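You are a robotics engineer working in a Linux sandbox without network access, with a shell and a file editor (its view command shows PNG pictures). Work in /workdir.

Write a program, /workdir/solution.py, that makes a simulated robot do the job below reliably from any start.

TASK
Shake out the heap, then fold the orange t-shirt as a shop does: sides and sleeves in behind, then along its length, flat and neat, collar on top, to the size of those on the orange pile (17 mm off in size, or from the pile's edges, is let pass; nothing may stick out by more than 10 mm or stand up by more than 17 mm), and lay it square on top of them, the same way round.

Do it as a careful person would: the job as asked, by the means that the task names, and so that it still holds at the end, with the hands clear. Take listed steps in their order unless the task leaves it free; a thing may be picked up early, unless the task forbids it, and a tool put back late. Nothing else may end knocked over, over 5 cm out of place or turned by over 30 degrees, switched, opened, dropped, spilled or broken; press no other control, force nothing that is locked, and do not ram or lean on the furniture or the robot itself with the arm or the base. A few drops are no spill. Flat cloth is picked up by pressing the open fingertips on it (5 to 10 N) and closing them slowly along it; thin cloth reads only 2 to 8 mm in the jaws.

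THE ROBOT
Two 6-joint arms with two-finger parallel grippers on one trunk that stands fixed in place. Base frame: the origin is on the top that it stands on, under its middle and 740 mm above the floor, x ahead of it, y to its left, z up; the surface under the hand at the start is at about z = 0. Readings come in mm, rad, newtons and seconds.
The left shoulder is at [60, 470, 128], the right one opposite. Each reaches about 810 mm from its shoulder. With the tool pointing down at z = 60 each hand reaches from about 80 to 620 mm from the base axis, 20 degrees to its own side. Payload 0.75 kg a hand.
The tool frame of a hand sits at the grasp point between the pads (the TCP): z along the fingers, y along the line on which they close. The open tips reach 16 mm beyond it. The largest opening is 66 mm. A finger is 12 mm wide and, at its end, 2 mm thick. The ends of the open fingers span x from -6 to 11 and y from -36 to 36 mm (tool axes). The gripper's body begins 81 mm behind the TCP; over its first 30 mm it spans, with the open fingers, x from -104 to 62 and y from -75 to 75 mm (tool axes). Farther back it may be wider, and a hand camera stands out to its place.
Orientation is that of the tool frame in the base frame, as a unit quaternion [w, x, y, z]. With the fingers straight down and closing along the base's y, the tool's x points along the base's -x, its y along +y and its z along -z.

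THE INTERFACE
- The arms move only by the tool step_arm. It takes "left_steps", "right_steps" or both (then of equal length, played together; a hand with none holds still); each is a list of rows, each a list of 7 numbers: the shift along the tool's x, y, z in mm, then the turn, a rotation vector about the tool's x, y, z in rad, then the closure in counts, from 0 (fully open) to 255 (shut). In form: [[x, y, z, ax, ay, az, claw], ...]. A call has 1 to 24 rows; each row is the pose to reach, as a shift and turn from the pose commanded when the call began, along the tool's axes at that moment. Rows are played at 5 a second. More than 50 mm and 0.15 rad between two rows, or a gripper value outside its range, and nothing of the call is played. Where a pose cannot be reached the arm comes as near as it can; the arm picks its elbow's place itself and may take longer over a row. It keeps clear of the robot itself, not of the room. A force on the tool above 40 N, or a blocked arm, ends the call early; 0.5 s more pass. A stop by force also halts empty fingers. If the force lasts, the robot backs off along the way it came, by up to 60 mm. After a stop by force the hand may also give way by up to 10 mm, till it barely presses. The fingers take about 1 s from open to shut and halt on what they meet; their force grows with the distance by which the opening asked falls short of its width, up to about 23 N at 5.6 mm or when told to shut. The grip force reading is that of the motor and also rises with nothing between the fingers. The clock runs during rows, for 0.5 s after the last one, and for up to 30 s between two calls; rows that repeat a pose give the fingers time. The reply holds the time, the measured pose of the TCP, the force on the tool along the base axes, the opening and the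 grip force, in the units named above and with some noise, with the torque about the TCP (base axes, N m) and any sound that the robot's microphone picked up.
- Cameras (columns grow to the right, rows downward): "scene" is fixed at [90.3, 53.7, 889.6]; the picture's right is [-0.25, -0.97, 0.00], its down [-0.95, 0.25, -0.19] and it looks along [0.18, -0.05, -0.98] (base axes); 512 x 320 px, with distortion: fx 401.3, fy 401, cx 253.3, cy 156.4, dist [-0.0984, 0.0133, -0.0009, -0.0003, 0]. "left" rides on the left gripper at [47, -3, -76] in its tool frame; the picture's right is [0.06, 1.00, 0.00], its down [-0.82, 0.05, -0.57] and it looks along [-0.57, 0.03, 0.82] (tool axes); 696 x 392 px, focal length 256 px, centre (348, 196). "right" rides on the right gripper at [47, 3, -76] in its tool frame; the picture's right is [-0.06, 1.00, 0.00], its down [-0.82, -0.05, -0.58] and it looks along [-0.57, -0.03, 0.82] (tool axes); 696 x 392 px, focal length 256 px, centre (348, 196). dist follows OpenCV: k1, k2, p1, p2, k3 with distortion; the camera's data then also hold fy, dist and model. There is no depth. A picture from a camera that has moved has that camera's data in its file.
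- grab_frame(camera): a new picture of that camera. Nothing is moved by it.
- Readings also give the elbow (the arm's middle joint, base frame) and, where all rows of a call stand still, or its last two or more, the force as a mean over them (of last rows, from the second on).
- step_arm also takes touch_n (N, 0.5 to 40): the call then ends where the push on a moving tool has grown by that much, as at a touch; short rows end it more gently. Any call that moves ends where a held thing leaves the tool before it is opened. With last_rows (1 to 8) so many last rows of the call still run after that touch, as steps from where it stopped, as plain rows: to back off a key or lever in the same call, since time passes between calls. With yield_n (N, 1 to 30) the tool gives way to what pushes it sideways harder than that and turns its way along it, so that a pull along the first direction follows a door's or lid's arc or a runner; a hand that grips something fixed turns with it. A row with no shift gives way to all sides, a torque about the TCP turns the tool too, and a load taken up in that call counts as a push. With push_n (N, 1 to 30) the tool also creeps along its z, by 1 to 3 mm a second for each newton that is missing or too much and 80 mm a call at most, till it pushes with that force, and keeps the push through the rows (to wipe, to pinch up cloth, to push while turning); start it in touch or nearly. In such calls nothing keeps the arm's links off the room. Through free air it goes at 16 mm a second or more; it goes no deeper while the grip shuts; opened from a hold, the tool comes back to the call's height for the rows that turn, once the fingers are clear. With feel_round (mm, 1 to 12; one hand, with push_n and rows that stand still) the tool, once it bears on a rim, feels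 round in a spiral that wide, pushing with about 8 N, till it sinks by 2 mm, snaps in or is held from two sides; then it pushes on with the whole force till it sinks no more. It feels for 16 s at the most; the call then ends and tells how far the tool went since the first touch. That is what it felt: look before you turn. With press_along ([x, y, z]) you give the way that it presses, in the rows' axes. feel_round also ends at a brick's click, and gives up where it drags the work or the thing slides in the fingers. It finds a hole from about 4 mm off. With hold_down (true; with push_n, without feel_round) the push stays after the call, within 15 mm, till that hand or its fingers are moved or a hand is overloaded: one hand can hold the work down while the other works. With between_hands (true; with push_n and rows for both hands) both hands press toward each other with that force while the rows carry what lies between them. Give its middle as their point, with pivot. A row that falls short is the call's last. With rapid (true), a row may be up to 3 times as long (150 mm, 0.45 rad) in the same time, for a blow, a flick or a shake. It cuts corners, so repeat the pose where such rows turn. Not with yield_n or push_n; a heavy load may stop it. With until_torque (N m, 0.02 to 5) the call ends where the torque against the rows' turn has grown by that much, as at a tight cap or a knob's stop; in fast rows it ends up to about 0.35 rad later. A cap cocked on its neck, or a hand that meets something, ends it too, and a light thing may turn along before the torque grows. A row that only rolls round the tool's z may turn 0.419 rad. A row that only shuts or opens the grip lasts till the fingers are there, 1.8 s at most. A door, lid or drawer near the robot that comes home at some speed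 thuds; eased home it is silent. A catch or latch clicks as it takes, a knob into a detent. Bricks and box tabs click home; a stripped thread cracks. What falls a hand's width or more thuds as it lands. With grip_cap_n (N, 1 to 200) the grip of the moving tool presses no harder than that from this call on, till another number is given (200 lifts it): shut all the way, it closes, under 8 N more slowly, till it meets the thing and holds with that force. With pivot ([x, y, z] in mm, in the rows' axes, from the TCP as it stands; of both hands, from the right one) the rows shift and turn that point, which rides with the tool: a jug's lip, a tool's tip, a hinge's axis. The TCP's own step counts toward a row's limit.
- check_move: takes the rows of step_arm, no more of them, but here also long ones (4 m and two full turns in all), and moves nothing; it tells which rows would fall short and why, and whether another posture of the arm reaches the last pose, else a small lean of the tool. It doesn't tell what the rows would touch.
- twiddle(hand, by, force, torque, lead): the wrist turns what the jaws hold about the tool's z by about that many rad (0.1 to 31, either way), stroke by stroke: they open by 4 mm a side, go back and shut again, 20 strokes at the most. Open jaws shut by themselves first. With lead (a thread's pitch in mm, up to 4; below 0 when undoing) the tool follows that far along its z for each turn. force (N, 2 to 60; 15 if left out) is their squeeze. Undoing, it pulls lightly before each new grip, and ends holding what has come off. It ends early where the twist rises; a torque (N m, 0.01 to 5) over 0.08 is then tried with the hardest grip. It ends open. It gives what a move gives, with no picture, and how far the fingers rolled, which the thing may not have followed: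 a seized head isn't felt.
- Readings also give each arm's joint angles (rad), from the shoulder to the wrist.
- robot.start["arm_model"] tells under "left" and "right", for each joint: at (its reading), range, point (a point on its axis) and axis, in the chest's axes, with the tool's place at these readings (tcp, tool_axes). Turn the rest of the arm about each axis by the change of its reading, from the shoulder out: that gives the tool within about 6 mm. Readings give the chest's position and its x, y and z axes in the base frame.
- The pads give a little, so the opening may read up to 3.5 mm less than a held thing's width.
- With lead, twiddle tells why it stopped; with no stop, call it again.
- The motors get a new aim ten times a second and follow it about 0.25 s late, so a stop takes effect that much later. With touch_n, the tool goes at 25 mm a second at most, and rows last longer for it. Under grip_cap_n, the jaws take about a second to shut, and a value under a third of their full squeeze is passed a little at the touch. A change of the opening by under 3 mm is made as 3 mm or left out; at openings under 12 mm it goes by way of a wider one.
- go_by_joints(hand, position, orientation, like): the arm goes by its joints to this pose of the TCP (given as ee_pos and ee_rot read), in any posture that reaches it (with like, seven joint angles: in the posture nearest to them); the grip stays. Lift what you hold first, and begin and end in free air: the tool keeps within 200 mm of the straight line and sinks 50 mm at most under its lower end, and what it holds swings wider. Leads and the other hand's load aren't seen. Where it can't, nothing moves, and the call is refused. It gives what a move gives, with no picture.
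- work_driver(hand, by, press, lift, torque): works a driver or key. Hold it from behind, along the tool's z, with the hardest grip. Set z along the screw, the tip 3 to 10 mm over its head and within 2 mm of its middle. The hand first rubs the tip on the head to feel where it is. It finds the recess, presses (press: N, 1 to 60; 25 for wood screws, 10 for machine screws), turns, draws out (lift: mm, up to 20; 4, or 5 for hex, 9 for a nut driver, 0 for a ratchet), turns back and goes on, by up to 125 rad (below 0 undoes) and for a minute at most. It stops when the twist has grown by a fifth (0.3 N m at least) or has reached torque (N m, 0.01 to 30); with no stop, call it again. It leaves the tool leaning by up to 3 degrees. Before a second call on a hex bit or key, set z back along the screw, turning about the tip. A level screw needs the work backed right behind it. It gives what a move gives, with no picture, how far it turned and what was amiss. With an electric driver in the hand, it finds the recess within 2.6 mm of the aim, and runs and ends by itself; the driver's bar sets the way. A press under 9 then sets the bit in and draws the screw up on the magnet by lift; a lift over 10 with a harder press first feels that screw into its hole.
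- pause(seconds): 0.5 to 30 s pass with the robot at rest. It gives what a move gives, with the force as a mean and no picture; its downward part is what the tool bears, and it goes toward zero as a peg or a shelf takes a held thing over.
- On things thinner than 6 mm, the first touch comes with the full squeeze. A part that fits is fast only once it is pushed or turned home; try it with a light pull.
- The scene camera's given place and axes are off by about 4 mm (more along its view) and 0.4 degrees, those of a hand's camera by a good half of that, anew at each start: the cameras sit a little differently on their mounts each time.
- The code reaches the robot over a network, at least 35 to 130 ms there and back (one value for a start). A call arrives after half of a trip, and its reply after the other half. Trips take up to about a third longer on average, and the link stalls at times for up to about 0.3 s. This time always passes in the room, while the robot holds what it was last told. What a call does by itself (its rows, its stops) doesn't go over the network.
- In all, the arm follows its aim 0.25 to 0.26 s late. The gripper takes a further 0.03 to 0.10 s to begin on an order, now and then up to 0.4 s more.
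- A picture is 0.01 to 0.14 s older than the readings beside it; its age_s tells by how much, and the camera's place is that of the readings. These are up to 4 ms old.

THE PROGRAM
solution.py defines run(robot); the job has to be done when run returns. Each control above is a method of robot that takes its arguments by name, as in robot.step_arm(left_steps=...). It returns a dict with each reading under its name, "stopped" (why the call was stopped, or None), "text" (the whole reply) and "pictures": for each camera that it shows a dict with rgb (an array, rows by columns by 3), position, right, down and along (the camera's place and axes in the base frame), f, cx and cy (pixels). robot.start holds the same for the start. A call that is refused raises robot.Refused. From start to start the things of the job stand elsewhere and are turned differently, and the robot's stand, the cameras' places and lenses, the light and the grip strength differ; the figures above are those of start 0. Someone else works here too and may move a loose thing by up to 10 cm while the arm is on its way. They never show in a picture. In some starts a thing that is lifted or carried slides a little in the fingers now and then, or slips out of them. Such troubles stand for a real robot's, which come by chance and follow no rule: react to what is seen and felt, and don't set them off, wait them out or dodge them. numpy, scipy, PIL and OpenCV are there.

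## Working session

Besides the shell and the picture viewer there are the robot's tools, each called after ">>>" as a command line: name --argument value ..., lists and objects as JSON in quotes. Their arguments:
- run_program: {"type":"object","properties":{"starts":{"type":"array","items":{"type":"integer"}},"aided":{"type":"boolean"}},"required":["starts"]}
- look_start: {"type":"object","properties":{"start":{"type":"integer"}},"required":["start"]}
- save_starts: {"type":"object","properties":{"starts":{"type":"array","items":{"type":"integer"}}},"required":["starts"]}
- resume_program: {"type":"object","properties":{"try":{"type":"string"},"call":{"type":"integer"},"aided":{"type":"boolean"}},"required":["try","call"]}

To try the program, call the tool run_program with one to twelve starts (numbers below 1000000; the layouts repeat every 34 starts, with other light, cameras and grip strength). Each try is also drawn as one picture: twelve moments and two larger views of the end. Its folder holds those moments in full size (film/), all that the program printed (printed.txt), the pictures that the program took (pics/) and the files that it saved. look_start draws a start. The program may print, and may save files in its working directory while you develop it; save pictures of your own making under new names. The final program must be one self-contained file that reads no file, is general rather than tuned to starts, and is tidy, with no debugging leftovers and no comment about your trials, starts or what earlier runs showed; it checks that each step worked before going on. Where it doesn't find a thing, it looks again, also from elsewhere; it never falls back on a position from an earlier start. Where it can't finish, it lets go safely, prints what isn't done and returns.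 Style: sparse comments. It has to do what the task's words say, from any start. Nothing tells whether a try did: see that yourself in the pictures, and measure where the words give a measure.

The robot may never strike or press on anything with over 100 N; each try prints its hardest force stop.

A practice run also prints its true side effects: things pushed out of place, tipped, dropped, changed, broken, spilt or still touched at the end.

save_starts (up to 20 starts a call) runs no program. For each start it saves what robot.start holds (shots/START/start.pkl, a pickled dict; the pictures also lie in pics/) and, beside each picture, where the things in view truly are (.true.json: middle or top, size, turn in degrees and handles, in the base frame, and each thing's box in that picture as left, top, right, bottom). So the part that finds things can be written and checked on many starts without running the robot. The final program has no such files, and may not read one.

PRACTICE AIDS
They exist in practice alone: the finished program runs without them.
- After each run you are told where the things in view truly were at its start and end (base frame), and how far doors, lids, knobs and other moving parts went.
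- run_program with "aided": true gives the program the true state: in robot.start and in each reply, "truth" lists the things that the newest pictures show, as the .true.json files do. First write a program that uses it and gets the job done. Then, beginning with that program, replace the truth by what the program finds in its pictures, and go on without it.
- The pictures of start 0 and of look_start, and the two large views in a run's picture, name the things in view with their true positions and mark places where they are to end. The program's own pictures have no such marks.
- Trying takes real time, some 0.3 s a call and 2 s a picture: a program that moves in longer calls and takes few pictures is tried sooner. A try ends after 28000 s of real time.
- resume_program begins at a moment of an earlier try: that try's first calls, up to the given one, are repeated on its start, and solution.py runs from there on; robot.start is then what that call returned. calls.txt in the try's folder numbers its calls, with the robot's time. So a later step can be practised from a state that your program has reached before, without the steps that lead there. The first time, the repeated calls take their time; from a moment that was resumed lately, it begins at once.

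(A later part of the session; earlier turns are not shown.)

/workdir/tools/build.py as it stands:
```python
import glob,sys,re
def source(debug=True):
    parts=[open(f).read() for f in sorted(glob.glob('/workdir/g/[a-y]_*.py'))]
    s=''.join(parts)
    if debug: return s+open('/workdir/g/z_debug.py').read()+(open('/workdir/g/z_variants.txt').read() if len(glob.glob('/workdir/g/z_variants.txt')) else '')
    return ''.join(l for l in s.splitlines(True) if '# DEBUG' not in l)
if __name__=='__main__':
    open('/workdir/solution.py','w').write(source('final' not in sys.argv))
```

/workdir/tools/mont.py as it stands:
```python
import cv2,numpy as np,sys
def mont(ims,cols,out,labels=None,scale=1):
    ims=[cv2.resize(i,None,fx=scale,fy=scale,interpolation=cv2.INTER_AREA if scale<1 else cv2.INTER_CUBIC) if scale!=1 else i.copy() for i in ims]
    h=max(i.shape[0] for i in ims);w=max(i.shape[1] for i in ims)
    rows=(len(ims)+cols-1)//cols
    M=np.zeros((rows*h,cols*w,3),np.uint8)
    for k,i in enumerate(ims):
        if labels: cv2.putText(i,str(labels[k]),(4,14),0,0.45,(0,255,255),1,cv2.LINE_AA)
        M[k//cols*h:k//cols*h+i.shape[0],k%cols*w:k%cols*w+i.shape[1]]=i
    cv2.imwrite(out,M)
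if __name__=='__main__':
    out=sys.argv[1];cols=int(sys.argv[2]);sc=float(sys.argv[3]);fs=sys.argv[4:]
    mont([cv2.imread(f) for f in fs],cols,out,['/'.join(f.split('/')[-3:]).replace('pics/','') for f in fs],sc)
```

```bash
cd /workdir; head -c 29000 g/f_job.py
```

```text
def line_sites(hem, seam, u):
    return {"right": Site(hem, u, pitch=0.1, width=50, skew=0.2), "left": Site(seam, -u, pitch=0.1, width=50, skew=0.2)}


def flap_sites(hem, cuff, v):
    return {"right": Site(hem, -v, 1), "left": Site(cuff, -v, -1)}


def shoulder_sites(hands, points, u):
    """The grips at the far and the near shoulder, for the hands in that order."""
    return {h: Site(p, -u, SIDE[h], 0.4 if hands == HANDS else -0.3, width=VAR["width"], lean=0.12) for h, p in zip(hands, points)}


def corner_sites(F, far, width=WIDTH):
    """The grips at the two ends of the last fold: the left hand's, on the side `far`, at the fold; the right hand's at the side."""
    a, inset = VAR["angle"], VAR["corner"]
    inward = math.cos(a) * F.u + math.sin(a) * far * F.v
    return {"left": Site(F.at(0, far * (width / 2 - inset)), F.u, -far, 0.25, width=VAR["bite"], lean=0.3),
            "right": Site(F.at(inset, far * (inset - width / 2)) - inset / max(math.cos(a), math.sin(a)) * inward, inward, far, 0.45, width=VAR["bite"], lean=0.3)}


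def carrying(sites, z, step, most):
    """The ways to hold the hands, at height z, that have gripped at these sites."""
    return {h: leanings(xyz(s.edge + 20 * s.inward, z), edge_tool(angle_of(s.inward), s.facing, s.lean, s.pitch), step, most)
            for h, s in sites.items()}


def route(F, goal, via=None, lead=None, n=60):
    """The frames by which a folded shirt, towed by its fold, gets from F to the goal; its axle runs along a Bezier curve."""
    start, end = F.at(AXLE, 0), goal.at(AXLE, 0)
    span = norm(end - start)[..., None]
    lead = span / 4 if lead is None else lead
    points = np.stack(np.broadcast_arrays(start, start - np.minimum(span / 4, 50) * F.u, (start + end) / 2 + (0 if via is None else via), end + lead * goal.u, end))
    t = np.linspace(0, 1, n + 1)[:, None]

    def bezier(P):
        k = np.arange(len(P))
        return np.tensordot([math.comb(k[-1], i) for i in k] * t**k * (1 - t) ** k[::-1], P, 1)

    return Frame(bezier(points), angle_of(bezier(np.diff(points, axis=0))) + math.pi / 2).moved(-AXLE)


def spaced(path):
    """The frames of a route, some 25 mm of the hand's way apart."""
    way = np.cumsum(norm(np.diff(path.origin, axis=0)))
    picks = np.searchsorted(way, np.linspace(0, way[-1], 2 + int(way[-1] / 25))[1:] - 1e-6) + 1
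    return [Frame(path.origin[k], path.yaw[k]) for k in picks]


class Job(Hands):
    """The steps of the task. Left and right are swapped if need be, so that the pile always lies to the left."""

    def overhead(self, h, point):
        """A picture from the hand's camera, held over a point with the fingers swung out of its view."""
        yaw, pitch, z = (a.ravel() for a in np.meshgrid(np.arange(-2.4, 1.3, 0.3), (-0.8, -0.6, -0.4), (380, 420, 460)))
        R, out = tool(yaw * SIDE[h], pitch), point - SHOULDER[h][:2]
        point = point - unit(out) * max(norm(out) - 500, 0)
        tips = np.column_stack([np.tile(point, (len(z), 1)), z]) - R @ EYE
        P = self.room.best({h: (tips, R, 40 * (pitch + 0.8) + 0.1 * (460 - z) + 4 * abs(yaw + 0.9))}, via=())[h].but(grip=OPEN)
        self.travel({h: P}, {h: P, "n": 2})
        return Picture(self.picture(h))

    def survey(self):
        self.park()
        pictures = [Picture(self.picture("scene"))]
        pile = spot_pile(pictures)
        for x, h in itertools.product((120, 330), HANDS):
            if not pile:
                pictures.append(self.overhead(h, vec(x, 230 * SIDE[h])))
                self.park()
                pile = spot_pile(pictures)
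        if seen(pile, "the pile").origin[1] < 0:
            self.mirror()
            pile = Frame(pile.origin * (1, -1), -pile.yaw)
        self.scene = Picture(self.picture("scene"))
        self.room.limit, self.room.wall = find_limit(self.scene) or find_limit(self.overhead("right", vec(420, -150))) or (560, True)
        self.find_pile(pile)
        log("room", self.room.limit, self.room.wall, "mirrored", self.flip[1] < 0)  # DEBUG

    def find_pile(self, guess):
        """Finds the pile from above with a hand's camera and, where it shows, in the scene camera's picture."""
        self.park()
        above = self.overhead("left", guess.origin)
        pile = seen(spot_pile([above]), "the pile")
        if self.room.pile:
            pile = fit_pile(above, Frame(pile.origin, guess.yaw + wrap(4 * (pile.yaw - guess.yaw)) / 4))[0]
        else:
            pile = toward_collar(above, fit_pile(above, pile)[0])
        self.room.pile, self.from_above = pile, (guess.origin, pile)
        self.park()
        fitted, share = fit_pile(Picture(self.picture("scene")), pile)
        if share > 0.5 and norm(fitted.origin - pile.origin) < 60:
            self.room.pile = fitted
        log("pile hand", pile.origin.round(), round(pile.yaw, 3), "scene", fitted.origin.round(), round(fitted.yaw, 3), round(share, 2))  # DEBUG

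    def cost(self, F, cloth, *pairs, weight=1.0):
        """How badly the frames F suit cloth at these (s, t) and these pairs of ways, given in their axes."""
        room, total = self.room, 0
        for s, t in cloth:
            P = F.at(s, t)
            total += 0.5 * (15 - room.free(P)).clip(0) + 0.5 * (12 - room.off_board(P)).clip(0)
            total += 6 * (1 - np.mean([self.scene.at(P + by, 0, "seen") for by in (30 * X, -30 * X, 30 * Y, -30 * Y)], 0))
        for pair in pairs:
            ways = {h: w.ways(3, 5) if isinstance(w, Site) else w for h, w in pair.items()}
            total += weight * room.strain(ways, F, via=()).min((-1, -2))
        return total

    def plan(self):
        """Chooses where the shirt is laid down after each of its three hangs."""
        def across(lean, *tips):
            return {h: leanings(vec(*tip), swung(tool(-SIDE[h] * math.pi / 2, 0.3), X, lean)) for h, tip in zip(HANDS, tips)}

        far_half = [HEM, CUFF, SEAM, COLLAR, ARMPIT, NAPE, (CUFF + SEAM) / 2, (SEAM + COLLAR) / 2, vec(280, 0)]
        line = line_sites(vec(91, 0), vec(91, 412), Y)
        hem = heading(0.34)
        self.shaken_at = self.room.place(lambda F: self.cost(
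            F, [(105, 20), (160, 90), (40, 90), (0, -10), (230, 160), (-176, 140)], across(0, (248, 230, 160), (248, -230, 160)),
            {"left": Site(vec(45, 90), hem, 1), "right": Site(vec(135, -165), hem, 1)}) + 0.15 * self.cost(F, [(-200, 250), (200, 250)]), vec(215, -150), 0.3)
        self.spread_at = self.room.place(lambda F: self.cost(
            F, far_half + [SEAM * (1, -1), COLLAR * (1, -1), (450, 91), (-30, 140), (60, -130), (330, -215), (420, -200)], line,
            {"right": Site(vec(136, 0), Y, 1)}) + 0.1 * (norm(F.at(0, -136) - SHOULDER["left"][:2]) - 750).clip(0)
            + 0.4 * (norm(F.at(480, 136) - SHOULDER["right"][:2]) - 700).clip(0), vec(270, -340), -0.1)
        self.folded_at = self.room.place(lambda F: self.cost(
            F, far_half + [(s, -92) for s in (-30, 100, 330, 415, 450)] + [(450, 75), (450, 0)], flap_sites(vec(154, 17), CUFF[::-1], X),
            across(0.4, (-92, 430, 12), (-92, -15, 12))) + self.cost(
            F, [], across(0.6, (245, 400, 350), (245, 15, 350)), line, weight=0.2) + self.third_costs(F, (190, 260)).min((0, 1)),
            vec(270, -350), 0.1)

    def third_costs(self, F, drags):
        """How badly a strip at F suits the third fold, by the order of the hands and by how far it is first drawn along."""
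        def held(sites, s, z):
            return {h: leanings(vec(site.edge[0], s, z), edge_tool(-math.pi / 2, site.facing, 0, site.pitch), 0.3, 0.9) for h, site in sites.items()}

        costs = []
        for hands in (HANDS, HANDS[::-1]):
            sites = shoulder_sites(hands, (vec(75, 423), vec(-75, 423)), Y)
            grips = self.cost(F, [], sites)
            costs.append([grips + 0.02 * drag + self.cost(F.moved(drag), [(190, t) for t in (-92, 0, 92)] + [(215, 0)], held(sites, -30, 20))
                          + self.cost(F.moved(drag), [], held(sites, 280, 200), weight=0.5) for drag in drags])
        return np.array(costs)

    def glance(self, z=4.0):
        """The map of cloth 2 z thick, from the scene camera."""
        return Map([Picture(self.picture("scene"))], z, z / 2 if z > 4 else 0, self.room.pile)

    def look(self, z=4.0, hands=HANDS):
        """The map and outline of the shirt; a hand's camera adds what the scene camera cannot show."""
        self.park(hands)
        view = self.glance(z)
        outline = view.outline(vec(280, -80), 480)
        for h in hands[::-1]:
            if outline is None:
                hidden = vec(330, 150 * SIDE[h])[None]
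            else:
                hidden = outline[~np.all([view.shows(outline + 9 * d) for d in (X, Y, -X, -Y)], 0)]
            if outline is None or (len(hidden) > 25 and len(hands) == 2):
                point = hidden[len(hidden) // 2]
                h = "left" if point[1] > 0 else "right"
                log("    hidden", point.round())  # DEBUG
                view.add(self.overhead(h, np.minimum(point, (self.room.limit - 110, 999))), point)
                outline = view.outline(vec(280, -80), 480)
        return view, seen(outline, "the shirt")

    def farthest_out(self, F, t, *stations, spare=35):
        """The hands' distance from the frame's axis, cut down to what their reach and the table's end allow."""
        end = min(self.room.limit + (-spare if self.room.wall else 25), 660)
        while t > 150 and any(F.at(s, t)[0] > end or norm(xyz(F.at(s, t), z) - SHOULDER[h]) > 790 for h, (s, z) in zip(HANDS, stations)):
            t -= 5
        return t

    def shake_out(self):
        """Lifts the heap by its farthest ends, shakes it and lays it down; the left hand keeps its end."""
        view, outline = self.look(8)
        tag("heap")  # DEBUG
        ends, sites = sorted(farthest_ends(outline), key=lambda p: -p[1]), {}
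        for h, p, q in zip(HANDS, ends, ends[::-1]):
            middle = corner(view, p)
            inward = unit(unit(middle - p) + unit(q - p))
            sites[h] = Site(middle - 18 * inward, inward, pitch=0.3, depth=18, skew=0.7)
        self.grab(view, sites, 70)
        F = self.shaken_at

        def pair(centre, apart, z):
            return {h: self.aim(h, xyz(centre + SIDE[h] * apart / 2 * F.u, z), tool(F.yaw - 1.5 * SIDE[h], 0.6)) for h in HANDS}

        middle, top = np.mean(ends, 0), F.at(34, 103)
        forward = np.clip(200 - middle[0], 0, 150) * X
        self.move({h: self.aim(h, self.cmd[h].tip + xyz(forward, 60), self.cmd[h].R) for h in HANDS},
                  pair((middle + forward + top) / 2, max(300, norm(ends[0] - ends[1])), 260), pair(top, 400, 400), pair(top, 460, 410))
        self.shake((0, 0, -70), (0, 0, 0), (0, 0, -70))
        self.move(*[pair(F.at(0, t), 460, z) for t, z in ((-15, 350), (-5, 315), (136, 216), (248, 160))])
        self.holding.clear()
        self.move({h: self.cmd[h].but(grip=OPEN, by=xyz(3 * SIDE[h] * F.u, 3)) for h in HANDS})

    def take_hem(self):
        """Takes the two corners of the hem, which has come to lie on the near side."""
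        view, outline = self.look()
        tag("dropped")  # DEBUG
        hem, out = seen(view.edge(outline.mean(0), -self.shaken_at.v, 70, 260), "the hem")
        F, sites = Frame(hem, angle_of(-out)), {}
        s, t = F.of(outline)
        for h in HANDS:
            tip = outline[np.argmax(np.where(t < 45, SIDE[h] * s - 1.2 * t, -1e9))]
            sites[h] = Site(seen(view.rim(tip - 22 * SIDE[h] * F.u + 30 * F.v, out, 70), "a corner of the hem"), F.v, 1)
        log("hem", [s.edge.round().tolist() for s in sites.values()], round(norm(sites["left"].edge - sites["right"].edge)))  # DEBUG
        self.grab(view, sites, 40)

    def spread(self):
        """Shakes the shirt, held by its hem, and lays it out with the collar toward the pile."""
        F, span = self.spread_at, (self.tip("right") - self.tip("left"))[:2]
        apart, end = min(norm(span) + 4, 268), self.room.limit - (45 if self.room.wall else -20)

        def hang(far, z, yaw, lean=0.3):
            # Where the left hand cannot follow, the hem turns round the right one.
            far = np.minimum(far, (end, 999))
            for yaw in yaw - np.arange(0, 1.2, 0.05):
                near = far - apart * heading(yaw)
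                if norm(xyz(near, z) - SHOULDER["left"]) < 765 and self.room.free(near) > 20:
                    break
            return {h: self.aim(h, xyz(p, z), edge_tool(yaw + math.pi / 2, 1, lean, 0.3)) for h, p in zip(HANDS, (near, far))}

        start = max(s for s in range(300, 521, 10) if s == 300 or norm(xyz(np.minimum(F.at(s, 136), (end, 999)), 455) - SHOULDER["right"]) < 775)
        top = F.at(start - 130, 136)
        self.move(hang((self.tip("right")[:2] + top) / 2, 260, (angle_of(span) + F.yaw - 0.2) / 2), hang(top, 505, F.yaw - 0.2, 0.5))
        self.shake(*[xyz(k * 45 * F.u, -10) for k in (-1, 1, -1, 1)], *[(0, 0, z) for z in (0, -80, 0, -80)])
        self.move(hang(F.at(start, 136), 465, F.yaw, 0.5),
                  *[hang(F.at(start * (1 - k**0.85), 136), 450 - 436 * k, F.yaw, 0.5 - 0.3 * k) for k in np.linspace(0.1, 1, 7)])
        log("start", start)  # DEBUG
        snap(self, "lay")  # DEBUG
        self.release({"left": -F.v, "right": -F.u}, 26)

    def flat_shirt(self, guess):
        """Looks at the shirt laid out. Gives its map, outline, frame, the collar's far point and how well the far half fits."""
        view, outline = self.look()
        F, fit = fit_shirt(view, guess)
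        tag("flat")  # DEBUG
        log("fit", round(fit, 2), F.origin.round(), round(F.yaw, 2))  # DEBUG
        if fit < 0.4:
            raise Failed("the shirt does not lie spread out")
        return view, outline, F, collar_point(outline, F, 52), fit

    def fold_line(self, view, outline, F, collar):
        """The ends of the line of the first fold, at the hem and on the shoulder."""
        side, out = seen(view.edge(F.at(90, 100), F.v, 65, 110), "the shirt's side")
        hem = seen(view.rim(side - 58 * out, -left_of(out), 160), "the hem")
        shoulder = outline[F.of(outline)[1] > F.of(collar)[1] + 15]
        return hem, shoulder[np.argmin(abs(norm(shoulder - collar) - VAR["seam"]))]

    def turn_over(self, view, hem, seam):
        """Lifts the shirt by the line of the first fold and lays it on its other face, the side and sleeve on top.

        Gives whether the hands had its whole length between them."""
        self.grab(view, line_sites(hem, seam, unit(seam - hem)), 40)
        F, apart = self.folded_at, self.stretch(415)

        def line(t, z, lean, dip=0.0, s=0.0, twist=0.0, more=0.0, roll=0.0):
            span = math.sqrt((apart + more) ** 2 - dip**2 - twist**2)
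            return {h: self.aim(h, xyz(F.at(15 + s + span * (h == "left"), t - twist * (h == "left")), z - dip * (h == "right")),
                                swung(tool(F.yaw - SIDE[h] * math.pi / 2 + roll * (h == "left"), 0.3), F.v, lean)) for h in HANDS}

        extra = max(e for e in range(0, 101, 10) if not e or min(
            self.room.margin(h, P.tip, P.R) for h, P in line(-92 - e, 14, 0.4).items()) > 5 and self.room.free(F.at(np.arange(0, 450, 20), -92 - e)).min() > 8)

        def lay(style, z0=365, power=0.85, n=13, extra=extra, slide=0, dip=0.0, twist=0, more=0, roll=0.0, lean=0.5, knots=None, wait=2):
            far = self.farthest_out(F, 320, (400 + slide, 340), (slide, 340))
            k = np.linspace(0, 1, n + 1)
            gone, z = (k**power, z0 + (26 - z0) * k) if knots is None else np.array(knots).T
            legs = [line(far + (-77 - extra - far) * g, h, lean, dip * (h - 26), slide * (1 - g), twist * math.sin(math.pi * g), more, roll) for g, h in zip(gone, z)]
            self.move(line(far - 150, 385, 0.3, s=slide / 2, more=more), line(far, 385, lean, dip * 340, slide, more=more, roll=roll))
            self.move(*legs[:1] * wait, *legs[1:], rapid=True)
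            self.settle({h: xyz(self.cmd[h].tip[:2] - 15 * F.v, 9) for h in HANDS})
            view = self.glance()
            tag("lay" + style)  # DEBUG
            G = Frame(self.tip("right")[:2], angle_of(self.tip("left") - self.tip("right")) - math.pi / 2)
            outs = [view.rim(G.at(s, 120), G.v, 260) for s in (30, 110, 190, 270, 290, 360)]
            outs = [round(G.of(p)[1]) if p is not None else 0 for p in outs]
            fit = fit_shirt(view, F.moved(0, -extra))[1]
            log("LAY", style, "far", far, "extra", extra, outs, "fit", round(fit, 2))  # DEBUG
            return fit + (outs[0] + max(outs[3:5])) / 500

        styles = {"A": dict(z0=335, n=12, extra=0), "B": {},
                  "C": dict(knots=[(0, 350), (.1, 337), (.2, 322), (.29, 303), (.38, 280), (.47, 250), (.55, 215), (.64, 178), (.73, 140), (.82, 102), (.91, 64), (1, 26)]),
                  "D": dict(knots=[(0, 345), (.22, 315), (.52, 225), (.8, 115), (1, 26)]),
                  "E": dict(slide=120), "F": dict(slide=-90), "G": dict(dip=0.25), "H": dict(dip=-0.1, z0=350), "I": dict(more=10), "J": dict(more=-25),
                  "K": dict(twist=70), "L": dict(roll=0.6), "M": dict(roll=-0.6)}
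        self.move(line(100, 385, 0.1))
        self.shake((0, 0, -70), (0, 0, 0), (0, 0, -70))
        tried = {style: lay(style, **styles[style]) for style in VAR["styles"]}
        self.style = max(tried, key=tried.get)
        lay(self.style, **styles[self.style])
        self.release({h: SIDE[h] * F.u for h in HANDS}, 34)
        log("apart", round(apart))  # DEBUG
        return apart > 340

    def first_fold(self):
        """Turns the shirt over until it lies face down with its near side folded in."""
        view, outline, F, collar, fit = self.flat_shirt(self.spread_at)
        face_up, self.style = neckline(view, collar, F) > 0.02, None
        log("neckline", round(neckline(view, collar, F), 4))  # DEBUG
        for turns in range(1, 5):
            hem, seam = self.fold_line(view, outline, F, collar)
            log("line", np.round([F.of(p) for p in (hem, seam, collar)]).tolist(), "length", round(norm(hem - seam)))  # DEBUG
            whole = self.turn_over(view, hem, seam)
            view, outline, F, collar, fit = self.flat_shirt(self.folded_at)
            # The sleeve folded in may hide the neckline, so what showed before the turn counts as well.
            face_up = not face_up or neckline(view, collar, F) > 0.04
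            log("neckline", round(neckline(view, collar, F), 4))  # DEBUG
            if turns == 2:  # DEBUG
                raise Failed("experiment")  # DEBUG
            if False:
                return view, outline
        raise Failed("the shirt does not come to lie face down")

    def second_fold(self, view, outline):
        """Folds the far side and sleeve in. Gives a frame on the middle line of the strip."""
        near, out = seen(view.edge(self.folded_at.at(205, -30), -self.folded_at.v, 160, 130), "the first fold")
        F = Frame(near, angle_of(-out))
        cuff = outline[np.argmax(F.of(outline)[1])]
        hem = seen(view.edge(F.at(-100, 190), -F.u, 30, 170), "the hem")
        side = seen(view.edge(hem[0] + 60 * F.u, F.v, 45, 130), "the shirt's side")
        cuff = seen(view.rim(cuff - VAR["cuff"] * F.u - 60 * F.v, F.v, 80), "the cuff")
        sites = flap_sites(meet(hem, side) + 17 * F.u, cuff - 2 * F.v, F.v)
        log("hem corner", np.round(F.of(sites["right"].edge)), "cuff", np.round(F.of(cuff)))  # DEBUG
        grips, starts, ends = self.grab(view, sites, 25), {}, {}
        for h, flat, taken_up, down in (("right", 242, 26, 0), ("left", 328 - 0.78 * VAR["cuff"], *VAR["sleeve"])):
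            # Cloth that lies in a pleat is drawn out first.
            (edge, depth), t = grips[h], F.of(sites[h].edge)[1]
            pleat = max(flat - t, 0)
            starts[h] = edge + (pleat - depth) * F.v
            ends[h] = edge - (2 * (t - WIDTH) + pleat - taken_up) * F.v - down * F.u

        def arc(h, a):
            z = 16 + 10 * a / math.pi + VAR["loft"] * (norm(ends[h] - starts[h]) / 2 - 10) * math.sin(a)
            tip = xyz(starts[h] + (ends[h] - starts[h]) * (1 - math.cos(a)) / 2, z)
            tip[0] = min(tip[0], self.room.limit - 45 if self.room.wall else 999)
            return self.aim(h, tip, edge_tool(F.yaw + math.pi, -SIDE[h], 0.15 - VAR["flip"] * a / math.pi, 0.1))

        self.move(*[{h: arc(h, a) for h in HANDS} for a in np.linspace(0.06, 0.93, 8) * math.pi])
        self.settle({"right": xyz(ends["right"], 12), "left": xyz(ends["left"], 22)})
        snap(self, "flap")  # DEBUG
        self.release({h: -F.v for h in HANDS}, 32, 30)
        return Frame(F.at(0, WIDTH / 2), F.yaw)

    def measure(self, F, half, z):
        """Looks at the folded shirt round F. Gives its map, a frame in the middle of the end away from the collar, its length and width."""
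        view, outline = self.look(z)
        far, near = (seen(view.edge(F.origin, k * F.v, half, 150), "a side of the shirt") for k in (1, -1))
        middle = (far[0] + near[0]) / 2, unit(far[1] - near[1])
        end = seen(view.edge(middle[0], -left_of(middle[1]), 60, 300), "the end of the shirt")
        F = Frame(meet(end, middle), angle_of(middle[1]))
        return view, F, F.of(outline)[0].max(), (far[0] - near[0]) @ F.v

    def corners(self, view, F, s, way, inset):
        """The points, `inset` from the far and the near side, of the end that lies the given way from `s`."""
        sides = (seen(view.edge(F.at(s, 0), k * F.v, 25, 150), "a side of the shirt")[0] - k * inset * F.v for k in (1, -1))
        return [seen(view.rim(p, way * F.u, 110), "a corner of the shirt") for p in sides]

    def third_fold(self, F):
        """Draws the strip along by its shoulders and folds them over onto the hem. Gives a frame in the middle, u toward the collar."""
        view, F, length, width = self.measure(F, 150, 7)
        tag("strip")  # DEBUG
        drags = np.arange(130, 311, 20)
        costs = self.third_costs(Frame(F.origin[None], vec(F.yaw)), drags)[..., 0]
        order, k = np.unravel_index(costs.argmin(), costs.shape)
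        log("strip", round(length), round(width), "order", order, "drag", drags[k], "cost", round(costs.min()))  # DEBUG
        sites = shoulder_sites(HANDS[::1 - 2 * order], self.corners(view, F, length - 65, 1, VAR["inset"]), F.u)
        held = {h: F.of(edge - depth * F.u - self.offset[h]) for h, (edge, depth) in self.grab(view, sites).items()}
        grip = np.mean([s for s, _ in held.values()])
        log("held", np.round(list(held.values())).tolist())  # DEBUG

        def shoulders(G, s, z, over=0.0, lean=0.2):
            return {h: self.aim(h, xyz(G.at(s + (m - grip) * (1 - 2 * over), t + VAR["apart"] * np.sign(t)) + self.offset[h], z),
                                edge_tool(G.yaw - math.pi / 2, sites[h].facing, lean, sites[h].pitch)) for h, (m, t) in held.items()}

        ahead = grip - 110 + drags[k]
        self.move(shoulders(F, max(ahead - 70, grip - 30), 120), shoulders(F, ahead, 200))
        G = follow(view, self.glance(7), *(F.moved(s, 0, math.pi) for s in (0, drags[k]))).moved(0, 0, -math.pi)
        tag("dragged")  # DEBUG
        log("moved", np.round(F.of(G.origin)), round(G.yaw - F.yaw, 3))  # DEBUG
        fold = length - LENGTH - VAR["roll"]
        flap = grip - fold - 41
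        self.move(shoulders(G, fold + 60, 190, lean=0.1), *[
            shoulders(G, fold - flap * math.sin(a) ** VAR["arc"], 28 + (flap - 10) * math.cos(a) ** VAR["arc"], math.sin(a), -VAR["tuck"] * math.sin(a))
            for a in (0, 0.35, 0.65, 0.9, 1.15, 1.4)])
        self.settle({h: P.tip for h, P in shoulders(G, fold - flap, 20, 1).items()})
        snap(self, "folded")  # DEBUG
        self.release({h: -G.u for h in HANDS}, VAR["open"], 36)
        return G.moved(fold - LENGTH / 2, 0, math.pi)

    def place(self, length):
        """The frame of a folded shirt that lies square on the pile."""
        return Frame(self.room.pile.at(0, 5 - length / 2), self.room.pile.yaw - math.pi / 2)

    def last_stop(self, home, far):
        """The frame nearest to `home` to which the right hand can go along; best on the line by which the left hand tows alone."""
        d, slant = (a.ravel() for a in np.meshgrid(np.arange(0, 170, 10.0), (0.66, 0.33, 0)))
        stops = home.moved(d * np.cos(slant), -far * d * np.sin(slant))
        tips, R, _ = stops.ways(carrying(corner_sites(Frame((0, 0), 0), far), PILE_TOP + 22, 0.1, 0.9)["right"])
        k = np.argmin(d * (1.66 - slant) + 4 * short_of(self.room.margin("right", tips, R).max(-1), 6))
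        log("last stop", d[k], slant[k])  # DEBUG
        return Frame(stops.origin[k], home.yaw)

    def plan_tow(self, F, goal, far):
        """The frames by which the shirt is towed: a curve, then a straight run."""
        room, offsets = self.room, np.arange(-225, 226, 75)
        run, lead, x, y = (a.ravel() for a in np.meshgrid((70, 120, 170, 230), (30, 80, 140), offsets, offsets))
        via = np.column_stack([x, y])
        path = route(F, goal.moved(run), via, lead[:, None], 20)
        turn, step = wrap(np.diff(path.yaw, axis=0)), norm(np.diff(path.at(AXLE, 0), axis=0))
        left = run + np.cumsum(step[::-1], 0)[::-1]
        cost = 0.02 * left[0] + (abs(turn) * (8 + 50 * np.exp(-left / 155)) + 300 * turn**2 / (step + 40 * abs(turn))).sum(0)
        sides = np.array([path.at(s, t) for s in (0, AXLE + 50) for t in (-95, 95)])
        askew = (room.off_board(sides[2:]) < 0).mean(0) * abs(wrap(path.yaw - goal.yaw))
        cost += 1.5 * (-room.free(sides, 75)).clip(0).max((0, 1)) + VAR["askew"] * askew.max(0)
        hands = carrying(corner_sites(Frame((0, 0), 0), far), VAR["high"], 0.4, 0.8)
        strain = room.strain(hands, Frame(path.origin[2::2], path.yaw[2::2]), ()).min((-1, -2))
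        k = np.argmin(cost + strain.max(0) + strain.mean(0))
        log("tow run", run[k], "lead", lead[k], "via", via[k], "cost", round(cost[k]), "strain", round(strain.max(0)[k]))  # DEBUG
        JOB.append((F, goal, run[k], via[k], lead[k]))  # DEBUG
        return spaced(route(F, goal.moved(run[k]), via[k], lead[k])) + [goal.moved(s) for s in np.linspace(run[k], 0, 1 + run[k] // 25)[1:]]

    def sight(self, poses):
        """Holds the empty hands over these poses at the pile; gives by how much each one's camera sees the pile shifted."""
        pile, shifts = self.room.pile, {}
        self.hover({h: P.but(grip=counts(44)) for h, P in poses.items()}, 24)
        for h, P in poses.items():
            shifts[h] = fit_pile(Picture(self.picture(h)), pile, P.tip[:2])[0].at(*pile.of(P.tip[:2])) - P.tip[:2]
            log("    sight", h, P.tip.round(), shifts[h].round())  # DEBUG
        self.rise(poses)
        return shifts

    def tow(self, F):
        """Takes the folded shirt by the two ends of its fold and draws it up onto the pile from the collar's end."""
        room = self.room
        self.find_pile(room.pile)
        room.top, home = PILE_TOP + 25, self.place(LENGTH)
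        far = 1 if home.v[1] > 0 else -1
        stop = self.last_stop(home, far)
        shifts = self.sight({h: room.best({h: carrying(corner_sites(G, far), PILE_TOP + 20, 0.1, 0.9)[h]}, via=())[h] for h, G in zip(HANDS, (home, stop))})
        view, F, length, width = self.measure(F, 60, 12)
        tag("stack")  # DEBUG
        log("stack", round(length), round(width), F.origin.round(), round(F.yaw, 2))  # DEBUG
        home, stop = (G.moved((LENGTH - length) / 2) for G in (home, stop))
        frames = self.plan_tow(F, stop, far)
        sides = [F.of(seen(view.edge(F.at(45, 0), k * F.v, 20, 150), "a side of the shirt")[0])[1] for k in (1, -1)]
        sites = corner_sites(F.moved(0, np.mean(sides)), far, sides[0] - sides[1])
        for site in sites.values():
            site.edge = seen(view.rim(site.edge + 25 * site.inward, -site.inward, 60), "a corner of the shirt")
        held = {h: (*F.of(edge + depth * sites[h].inward - self.offset[h]), spin("ZY", -F.yaw, 0) @ self.cmd[h].R)
                for h, (edge, depth) in self.grab(view, sites, 25).items()}
        log("held", np.round([held[h][:2] for h in HANDS]).tolist(), "sides", np.round(sides))  # DEBUG

        def poses(G, z, there=1.0, hands=HANDS):
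            return {h: self.aim(h, xyz(G.at(s, t + VAR["taut"] * np.sign(t)) + there * shifts[h] + (1 - there) * self.offset[h], z),
                                spin("ZY", G.yaw, 0) @ R) for h, (s, t, R) in held.items() if h in hands}

        gone = np.cumsum([0] + [norm(a.origin - b.origin) for a, b in zip([F] + frames, frames)])
        to_go = gone[-1] - gone
        heights = np.minimum(45 + VAR["climb"] * gone, PILE_TOP + 30 + 0.3 * to_go + 0.0015 * to_go**2).clip(0, VAR["high"])
        legs = [poses(G, z, k / len(frames)) for k, (G, z) in enumerate(zip([F] + frames, heights))]
        for part in (legs[:-11], legs[-11:-5]):  # DEBUG
            if part:  # DEBUG
                self.move(*part)  # DEBUG
                snap(self, "towing", "le
```

```bash
cd /workdir; tail -c +29001 g/f_job.py; cat g/z_debug.py
```

```text
ft")  # DEBUG
        legs = legs[-5:]  # DEBUG
        self.move(*legs)
        self.laid = True
        self.settle({h: P.tip for h, P in poses(stop, PILE_TOP + VAR["land"]).items()})
        snap(self, "landed", *HANDS)  # DEBUG
        self.release({"right": -spin("ZY", home.yaw - F.yaw, 0)[:2, :2] @ sites["right"].inward}, VAR["free"], 30)
        if norm(stop.origin - home.origin) > 1:
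            self.move({**poses(home, PILE_TOP + 28, hands=["left"]), "n": 2 + int(norm(stop.origin - home.origin) / 20)})
            self.settle({"left": poses(home, PILE_TOP + VAR["land"])["left"].tip})
            snap(self, "alone", "left")  # DEBUG
        self.release({"left": -home.u}, VAR["free"], 30)

    def inspect(self):
        """Looks at the pile from above. Gives how far anything stands out over each of its four edges."""
        self.park()
        snap(self, "laid")  # DEBUG
        point, pile = self.from_above
        outline = seen(Map([self.overhead("left", point)], PILE_TOP + 12).outline(pile.origin, 380), "the pile")
        over = [((outline - pile.at(0, 5)) @ d).max() - size / 2 for d, size in zip((pile.u, pile.v, -pile.u, -pile.v), (*FOLDED[::-1],) * 2)]
        log("over", np.round(over))  # DEBUG
        self.park()
        snap(self, "end")  # DEBUG
        return over

    def put_down(self):
        """Lowers whatever the hands hold, lets go of it and clears them away."""
        hands, self.holding = [h for h in self.holding if self.opening(h) >= 1.2], set()
        low = {h: self.aim(h, xyz(self.cmd[h].tip, min(self.cmd[h].tip[2], 95)), self.cmd[h].R) for h in hands}
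        if low:
            self.go(self.room.apart(low))
        self.go({**{h: self.cmd[h].but(grip=OPEN) for h in HANDS}, "n": 3})
        self.rise(HANDS)
        with contextlib.suppress(Failed):
            self.park()


def run(robot):
    job = Job(robot)
    begin(robot, job)  # DEBUG
    try:
        job.survey()
        job.plan()
    except Failed as trouble:
        print(f"Nothing is done: {trouble}.")
        return
    for _ in range(VAR["rounds"]):
        try:
            job.shake_out()
            job.take_hem()
            job.spread()
            strip = job.second_fold(*job.first_fold())
            job.tow(job.third_fold(strip))
            job.inspect()
            return
        except (Failed, robot.Refused) as trouble:
            print(f"Trouble: {trouble}.")
            log("TROUBLE", trouble)  # DEBUG
            job.put_down()
            if job.now["time"] > 100:  # DEBUG
                break  # DEBUG
            if job.laid:
                break
    print("Not done: the shirt does not lie neatly folded on the pile.")


import json
import time

T0 = time.time()
VAR = {"width": 56, "inset": 17, "open": 28, "free": 36, "cuff": 10, "sleeve": (26, 12), "roll": 26, "arc": 1.5, "high": 130, "climb": 1.0, "askew": 60, "rounds": 2,
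       "angle": math.pi / 2, "corner": 24, "bite": 56, "lag": 1, "styles": "BACDEFGHIJKLM", "seam": 42, "loft": 0.8, "flip": 0.7, "apart": 4, "tuck": 0.6, "taut": 2, "land": 19}
VARIANTS = []
JOB = []


def log(*a):
    with open("log.txt", "a") as f:
        print(*a, file=f)


def tag(name):
    log("==", name, JOB[1])


def snap(job, name, *cams):
    job.picture("scene")
    tag(name)
    for cam in cams:
        job.picture(cam)


def begin(robot, job):
    JOB[:] = job, 0
    picture = job.picture

    def counted(camera):
        JOB[1] += camera == "scene"
        return picture(camera)
    job.picture = counted
    if VARIANTS:
        seed = int(np.asarray(robot.start["pictures"]["scene"]["position"]).dot([7, 13, 29]))
        VAR.update(VARIANTS[IDS.get(seed, seed) % len(VARIANTS)])
    globals()["AXLE"] = float(np.interp(VAR["high"], (85, 130, 170, 215), (125, 95, 70, 30)))
    log("VAR", VAR)


def trace(arms, rows, options):
    n = arms.now
    s = f"[t={n['time']:.1f} r={time.time()-T0:.0f}] {len(rows)}r {[k for k in options] or ''}"
    for h in rows[0]:
        w = rows[-1][h].tip
        s += f" | {h[0]} {np.round(w).astype(int).tolist()} e{np.round(arms.tip(h)-w).astype(int).tolist()} op {arms.opening(h)} F{np.round(arms.force(h)).astype(int).tolist()}"
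    log(s.replace(", ", ","))
    at = [{h: r.get(h, arms.cmd[h]) for h in HANDS} for r in rows]
    P = {h: (np.array([r[h].tip for r in at]), np.array([r[h].R for r in at])) for h in HANDS}
    m = {h: arms.room.margin(h, *P[h]) for h in rows[0]}
    m["gap"] = gap(*P.values())
    for k, v in m.items():
        if v.min() < 2:
            log("    TIGHT", k, round(v.min()), "row", v.argmin(), [at[v.argmin()][h].tip.round().tolist() for h in HANDS if k in (h, "gap")])
    for line in n["text"].split("\n"):
        if line and not line.startswith(("left_", "right_", "time", "chest", "left joints", "right joints")):
            log("    !", line)
    for t in n.get("truth") or []:
        if t["name"] == "orange t-shirt":
            log("    truth", str((np.array(t["own_corners"] + [t["neck"]]) * arms.flip).astype(int).tolist()).replace(" ", ""), "open", t["lies_open"], "top", t["top_z"])
    rec = {k: v for k, v in n.items() if k not in ("pictures", "text")}
    rec["cmd"] = {h: [arms.cmd[h].tip.tolist(), arms.cmd[h].R.tolist(), arms.cmd[h].grip] for h in HANDS}
    with open("data.jsonl", "a") as f:
        f.write(json.dumps(rec, default=lambda o: np.asarray(o).tolist()) + "\n")


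IDS = {}
```

```bash
cd /workdir; cp -r g src/g_batch6; cat tools/ed.py; cat tools/glib.py; cat tools/score.py; cat tools/lg.py; ls runs | tail -20; for d in runs/026_* runs/024_*; do echo "== $d"; awk '/hem corner/{f=1} f&&/hem corner|GRIP|align|TIGHT|strain|TROUBLE/{print} /== flap/{f=0}' $d/log.txt | cut -c1-150; done
```

```text
def sub(f,a,b,n=1):
    s=open(f).read(); assert s.count(a)>=1,(f,a); open(f,'w').write(s.replace(a,b) if n==0 else s.replace(a,b,n))
def between(f,a,b,new):
    s=open(f).read(); i=s.index(a); j=s.index(b,i); open(f,'w').write(s[:i]+new+s[j:])
import sys,glob,json,numpy as np,cv2,types
sys.path.insert(0,'/workdir/tools')
from mont import mont
def build():
    S=types.ModuleType('S'); exec(compile(''.join(open(f).read() for f in sorted(glob.glob('/workdir/g/[a-y]_*.py'))),'all','exec'),S.__dict__); S.log=lambda *a:None; return S
def cam(p,mirror=False):
    c=json.load(open(p.replace('.png','.json')))
    for k in ('position','right','down','along'): c[k]=np.array(c[k],float)*([1,-1,1] if mirror else 1)
    c['rgb']=cv2.imread(p)[...,::-1].copy(); return c
SHOTS=sorted(int(d.split('/')[-1]) for d in glob.glob('/workdir/shots/*'))
def truth(n): return json.load(open(f'/workdir/shots/{n}/pics/000_scene.true.json'))['things']
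def tagged(d):
    L=open(d+'/log.txt').read().split('\n');tags=['start']+[l[3:].strip() for l in L if l.startswith('==')]
    return dict(zip(tags,sorted(glob.glob(d+'/pics/*_scene.png'))))
def tags(d):
    """[(tag, scene picture path, last truth line)] of a run in the new log format"""
    L=open(d+'/log.txt').read().split('\n');fs=sorted(glob.glob(d+'/pics/*_scene.png'));out=[];tr=''
    for i,l in enumerate(L):
        if l.startswith('    truth'): tr=l
        if l.startswith('=='):
            t,n=l[3:].rsplit(' ',1);out.append((t,fs[int(n)],tr))
    return out
def runs(pat): return sorted([d for g in pat.split(',') for d in glob.glob('/workdir/runs/'+g)],key=lambda d:(d.split('/')[-1][:3],int(d.split('start')[-1])))
def mirrored(d): return 'mirrored True' in open(d+'/log.txt').read()
def data(d): return [json.loads(l) for l in open(d+'/data.jsonl')]
import sys; sys.path.insert(0,'/workdir/tools')
import glib,numpy as np
def state(d,t=1e9):
    sh=pl=None
    for r in glib.data(d):
        if r['time']>t: break
        for x in r.get('truth') or []:
            if x['name']=='orange t-shirt': sh=x
            if x['name'].startswith('folded') and x['centre'][2]>30: pl=x
    return sh,pl
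def line(sh,pl):
    a=np.radians(pl['yaw']+90);v=np.array([np.cos(a),np.sin(a)]);u=np.array([-v[1],v[0]])
    f=lambda p:[round((np.array(p[:2])-pl['centre'][:2])@u),round((np.array(p[:2])-pl['centre'][:2])@v)]
    C=sorted((f(p) for p in sh['corners']),key=lambda p:(p[1]>0,p[0]))
    return f"corners {C} neck {f(sh['neck'])} hem {[f(p) for p in sh['own_corners'][:2]]} cuffs {[f(p) for p in sh['own_corners'][2:]]} mid {f(sh['centre'])} z {sh['centre'][2]:.0f} top {sh['top_z']:.0f}".replace(', ',',')
if __name__=='__main__':
    for d in glib.runs(sys.argv[1]): print(d.split('/')[-1],line(*state(d)))
import sys,re
# lg.py dir t0 t1 [truth]
t=0
for l in open(sys.argv[1]+'/log.txt'):
    m=re.match(r'\[t=([\d.]+)',l)
    if m: t=float(m.group(1))
    if float(sys.argv[2])<=t<=float(sys.argv[3]) and (len(sys.argv)>4 or not l.startswith('    truth')): print(re.sub(r' r=\d+','',l.rstrip())[:230])
024_start216
024_start221
024_start229
024_start232
026_start476
026_start477
026_start478
026_start480
026_start481
026_start483
026_start484
026_start488
026_start498
026_start501
026_start502
026_start504
027_start510
027_start511
027_start514
027_start517
== runs/026_start476
hem corner [-180.  254.] cuff [117. 333.]
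    strain 2
    align right [3. 3.] rim -0.9
    align left [-3. -0.] rim -2.7
GRIP right op 3.6 in 12 side -1
GRIP left op 2.3 in 11 side 5
== runs/026_start477
== runs/026_start478
hem corner [-178.  254.] cuff [113. 296.]
    strain 1
    align right [2. 1.] rim 0.5
    align left [-2.  9.] rim -2.0
GRIP right op 2.8 in 13 side 0
GRIP left op 3.6 in 14 side 2
== runs/026_start480
hem corner [-163.  246.] cuff [106. 279.]
    strain 2
    align right [3. 0.] rim -0.5
    align left [2. 6.] rim -1.4
GRIP right op 3.2 in 13 side -1
GRIP left op 2.6 in 13 side 3
== runs/026_start481
hem corner [-167.  241.] cuff [ 75. 278.]
    strain 7
    align right [  3. -10.] rim -0.3
    align left [  3. -32.] rim -4.2
GRIP right op 2.4 in 10 side 0
GRIP left op 1.8 in 8 side 8
== runs/026_start483
hem corner [-215.  238.] cuff [ 20. 305.]
    strain 52
    align right [1. 8.] rim -3.0
    align left [ 10. -21.] rim -3.4
GRIP right op 1.8 in 12 side 0
GRIP left op 2.1 in 11 side -5
== runs/026_start484
== runs/026_start488
hem corner [-175.  232.] cuff [108. 308.]
    strain 4
    align right [-1.  1.] rim -1.2
    align left [ 3. -1.] rim -1.6
GRIP right op 2.2 in 13 side -1
GRIP left op 3.7 in 13 side 4
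== runs/026_start498
hem corner [-128.  261.] cuff [121. 249.]
    strain 6
    align right [ 1. -4.] rim 3.1
    align left [ -0. -11.] rim -2.2
GRIP right op 2.1 in 13 side -1
GRIP left op 4.7 in 17 side 4
== runs/026_start501
hem corner [-212.  226.] cuff [ 58. 293.]
    strain 1
    align right [-3.  8.] rim -2.4
    align left [ 1. 16.] rim -3.3
GRIP right op 3.1 in 14 side -1
GRIP left op 3.2 in 12 side 2
== runs/026_start502
hem corner [-185.  259.] cuff [ 88. 289.]
    strain 2
    align right [-8.  6.] rim 2.3
    align left [-2. 17.] rim -3.0
GRIP right op 3.2 in 14 side 0
GRIP left op 2.4 in 14 side 5
== runs/026_start504
== runs/024_start204
hem corner [-165.  256.] cuff [102. 271.]
    strain 5
    align right [-16.  -4.] rim 2.5
    align left [-10.   1.] rim -2.8
GRIP right op 3.6 in 12 side -1
GRIP left op 3.6 in 15 side 2
== runs/024_start205
== runs/024_start206
== runs/024_start208
== runs/024_start209
== runs/024_start211
== runs/024_start212
== runs/024_start214
== runs/024_start216
hem corner [-192.  242.] cuff [ 51. 265.]
    strain 6
    align right [ 0. -2.] rim -0.8
    align left [-0. -4.] rim -4.6
GRIP right op 3.1 in 13 side -1
GRIP left op 3.1 in 11 side 4
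== runs/024_start221
== runs/024_start229
== runs/024_start232
```

```bash
cd /workdir; for d in runs/024_* runs/026_* runs/027_*; do awk -v d=$d '/^==/{st=$2} /hem corner/{st="second"} /^GRIP/{ if ($4<1.3) print d, st, $0} /TROUBLE/{print d, st, $0} /left the tool/{print d, st, $0}' $d/log.txt | cut -c1-170; done; cat tools/fake3.py | head -80
```

```text
runs/024_start204 heap     ! stopped in row 9 (right hand): the held thing left the tool; the commanded pose is now the measured one
runs/024_start205 flat GRIP left op 0.0 in 1 side 2
runs/024_start205 flat GRIP left op 0.0 in 10 side -1
runs/024_start205 flat GRIP left op 0.0 in 17 side 3
runs/024_start205 flat TROUBLE the fingers did not get the cloth
runs/024_start206 flat TROUBLE the shirt does not come to lie flat
runs/024_start208 flat TROUBLE the shirt's side is not to be seen
runs/024_start209 flat GRIP left op 0.0 in 17 side -8
runs/024_start209 flat GRIP right op 0.0 in 14 side 2
runs/024_start209 flat GRIP left op 0.0 in 13 side 7
runs/024_start209 flat GRIP left op 0.0 in 18 side 6
runs/024_start209 flat TROUBLE the fingers did not get the cloth
runs/024_start211 flat GRIP left op 0.0 in 7 side -4
runs/024_start211 flat TROUBLE the shirt does not come to lie flat
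runs/024_start212 flat GRIP left op 0.0 in 25 side 11
runs/024_start212 flat GRIP left op 0.0 in 37 side 17
runs/024_start212 flat TROUBLE the shirt's side is not to be seen
runs/024_start214 flat TROUBLE the shirt's side is not to be seen
runs/024_start214 heap     ! stopped in row 9 (left hand): the held thing left the tool; the commanded pose is now the measured one
runs/024_start214 flat TROUBLE the shirt's side is not to be seen
runs/024_start216 stack GRIP right op 0.0 in 15 side -3
runs/024_start216 stack GRIP right op 0.0 in 18 side -4
runs/024_start216 stack GRIP right op 0.0 in 18 side 19
runs/024_start216 stack TROUBLE the fingers did not get the cloth
runs/024_start221 flat GRIP left op 0.0 in 13 side 3
runs/024_start221 flat GRIP left op 0.0 in 14 side 10
runs/024_start221 flat GRIP left op 0.0 in 13 side -9
runs/024_start221 flat GRIP left op 0.0 in 19 side 9
runs/024_start221 flat GRIP left op 0.0 in 21 side 14
runs/024_start221 flat TROUBLE the fingers did not get the cloth
runs/024_start229 flat TROUBLE the shirt's side is not to be seen
runs/024_start232 flat GRIP left op 0.0 in 11 side 2
runs/024_start232 flat TROUBLE the shirt does not come to lie flat
runs/026_start477 dropped TROUBLE an arm did not get where it should
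runs/026_start477 heap     ! stopped in row 4 (left hand): the held thing left the tool; the commanded pose is now the measured one
runs/026_start477 heap TROUBLE the shirt slipped out of a hand
runs/026_start481 stack TROUBLE a corner of the shirt is not to be seen
runs/026_start484 flat GRIP right op 0.9 in 17 side -1
runs/026_start484 flat TROUBLE the hem is not to be seen
runs/026_start504 flat TROUBLE the hem is not to be seen
runs/027_start510 flat TROUBLE experiment
runs/027_start511 flat TROUBLE experiment
runs/027_start514 flat TROUBLE experiment
runs/027_start517 flat TROUBLE experiment
# kinematic stand-in with drawn pictures, to catch crashes and unreachable poses before a real try
import sys,pickle,json,numpy as np,os,cv2,types,time,traceback,io,contextlib
sys.path.insert(0,'/workdir/tools')
from scipy.spatial.transform import Rotation as Ro
import build,glib
CAM={'left':([47,-3,-76],[.06,1,0],[-.82,.05,-.57],[-.57,.03,.82]),'right':([47,3,-76],[-.06,1,0],[-.82,-.05,-.58],[-.57,-.03,.82])}
PILES={2:(20,-252,-3),8:(-40,-235,0),23:(-40,-250,0),24:(-96,-222,18),25:(-85,-200,0),26:(33,-202,-6),27:(-70,-235,-5)}
OR=(190,110,55)
class Fake:
    class Refused(Exception):pass
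    def __init__(s,n,S):
        s.S=S;s.start=pickle.load(open(f'/workdir/shots/{n}/start.pkl','rb'));T=glib.truth(n)
        s.r=dict(s.start);s.t=0;s.c={};s.path=[];s.cloth=[];s.hook=None;s.cpu=0
        for h in('left','right'):
            w,x,y,z=s.r[h+'_ee_rot'];s.c[h]=(np.array(s.r[h+'_ee_pos']),Ro.from_quat([x,y,z,w]).as_matrix())
        p=[t for t in T if t['name'].startswith('folded') and t['centre'][2]>30]
        x,y,a=(*p[0]['centre'][:2],p[0]['yaw']+90) if p else PILES[n%34]
        s.pile=S.Frame((x,y),np.radians(a))
        s.limit,s.wall=S.find_limit(S.Picture(glib.cam(f'/workdir/shots/{n}/pics/000_scene.png')))
        K=np.array(T[0]['own_corners'])[2:,:2];c=K.mean(0);d=(K[0]-c)*1.04;e=S.left_of(d)*.75
        s.cloth=[np.array([c+d,c+.5*d+.7*e,c+e,c-.5*d+.7*e,c-d,c-.5*d-.7*e,c-e,c+.5*d-.7*e])];s.lines=[]
    def step_arm(s,left_steps=None,right_steps=None,**o):
        r=dict(s.r);r['text']='';n=0;r['stopped']=None
        json.dumps([left_steps,right_steps,o])
        for h,st in(('left',left_steps),('right',right_steps)):
            if not st:continue
            n=len(st);assert n<=24
            p,R=s.c[h];pp,pR=p,R;k=3 if o.get('rapid') else 1
            for row in st:
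                q=p+R@row[:3];Q=R@Ro.from_rotvec(row[3:6]).as_matrix()
                assert np.linalg.norm(q-pp)<=50*k and Ro.from_matrix(pR.T@Q).magnitude()<=.15*k and 0<=row[6]<=255
                pp,pR=q,Q
            floor=50 if s.S.depth_in((q+16*Q[:,2])[:2],s.pile.origin,s.pile.yaw,(229,189))>0 else 0
            if 'push_n' in o:
                way=Q@o.get('press_along',np.array([0,0,1.]));q=q+way*(floor+16*-Q[2,2]-9-q[2])/way[2]
            s.c[h]=(q,Q);w=max(3,66*(1-row[6]/255));low=q[2]+16*Q[2,2]-w/2*abs(Q[2,1])+3-floor
            x,y,z,ww=Ro.from_matrix(Q).as_quat();r[h+'_ee_pos']=np.round(q+[0,0,3-min(low,0)],1).tolist();r[h+'_ee_rot']=[ww,x,y,z];r[h+'_opening']=round(w,1)
            r[h+'_force']=[0,0,3.5-min(low,0)]
        s.t+=n*.2+.6;r['time']=s.t;r['text']='time';s.r=r;return r
    def grab_frame(s,camera):
        t0=time.process_time()
        if s.hook:s.hook(camera)
        s.t+=.12;c=dict(s.start['pictures'][camera]);S=s.S
        if camera!='scene':
            Q=s.c[camera][1];o,a,b,d=map(np.array,CAM[camera]);c.update(position=np.array(s.r[camera+'_ee_pos'])+Q@o,right=Q@a,down=Q@b,along=Q@d)
        H,W=c['rgb'].shape[:2];uv=np.stack(np.meshgrid(np.arange(W),np.arange(H)),-1).reshape(-1,1,2).astype(float)
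        K=np.array([[c['f'],0,c['cx']],[0,c.get('fy',c['f']),c['cy']],[0,0,1]])
        nn=cv2.undistortPoints(uv,K,None if c.get('dist') is None else np.array(c['dist'],float)).reshape(H,W,2)
        D=nn[...,:1]*np.array(c['right'])+nn[...,1:]*np.array(c['down'])+np.array(c['along']);e=np.array(c['position'])
        on=lambda z:(e+D*((z-e[2])/np.minimum(D[...,2],-1e-3))[...,None])[...,:2]
        im=np.zeros((H,W,3),np.uint8);im[:]=(140,138,128);P=on(0)
        im[P[...,0]>s.limit-(6 if s.wall else 0)]=(100,99,92)
        if s.wall: im[P[...,0]>s.limit+6]=(135,133,124)
        im[S.depth_in(on(8),s.pile.origin,s.pile.yaw,S.BOARD)>0]=(60,90,125)
        m=np.zeros((2000,2000),np.uint8)
        for poly in s.cloth: cv2.fillPoly(m,[np.round(poly+1000).astype(np.int32)],255)
        for l in s.lines: cv2.polylines(m,[np.round(l+1000).astype(np.int32)],False,160,4)
        m=cv2.remap(m,np.clip(on(5)+1000,0,1999).astype(np.float32),None,cv2.INTER_LINEAR)
        im[m>100]=(np.array(OR)*(m[m>100,None]/255)).astype(np.uint8)
        for z in (19,30,41): im[S.depth_in(on(z),s.pile.origin,s.pile.yaw,S.PILE)>0]=OR
        P=on(50);im[(abs(S.norm(P-s.pile.at(0,115))-55)<3)&(S.depth_in(P,s.pile.origin,s.pile.yaw,S.PILE)>0)]=(150,85,42)
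        c['rgb']=im;s.cpu+=time.process_time()-t0
        return {'pictures':{camera:c}}
def plot(S,f,n):
    j=S.JOB[0];im=np.full((290,400,3),255,np.uint8)
    px=lambda P:np.round(np.stack([(600-P[...,1])/3,(660-P[...,0])/3],-1)).astype(np.int32)
    def poly(F,P,c,t=1): cv2.polylines(im,[px(F.at(*np.array(P,float).T))],True,c,t,cv2.LINE_AA)
    box=lambda a,b:[(-a,-b),(a,-b),(a,b),(-a,b)]
    for p,r in(((0,0),45),((60,470),90),((60,-470),90),((60,470),65),((60,-470),65)): cv2.circle(im,tuple(map(int,px(np.array(p)))),r//3,(0,0,0),1)
    y=int((660-j.room.limit)/3);cv2.line(im,(0,y),(400,y),(0,0,0),3 if j.room.wall else 1)
    poly(j.room.pile,box(115,140),(200,100,0));poly(j.room.pile,box(94,114),(0,100,255),2)
    half=np.array([S.HEM,S.ARMPIT,S.CUFF_LOW,S.CUFF,S.SEAM,S.COLLAR,S.NAPE]);whole=np.r_[half,half[::-1]*[1,-1]]
    poly(j.spread_at,whole,(0,170,0));poly(j.folded_at,whole.clip((0,-92),999),(0,0,220))
    if len(S.JOB)>2:
        F,home,run,via,lead=S.JOB[-1];R=[(0,-93),(0,93),(215,93),(215,-93)];poly(F,R,(200,0,200),2)
        Gs=S.spaced(S.route(F,home.moved(run),via,lead));P=[F.origin]+[G.origin for G in Gs]+[home.origin]
        for G in Gs[::-5]: poly(G,R,(220,170,220))
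        cv2.polylines(im,[px(np.array(P))],False,(120,0,120),1,cv2.LINE_AA)
    cv2.putText(im,str(n),(5,20),0,.7,(0,0,0),2);cv2.rectangle(im,(0,0),(399,289),(128,128,128));cv2.imwrite('plan.png',im)
def dry(n):
```

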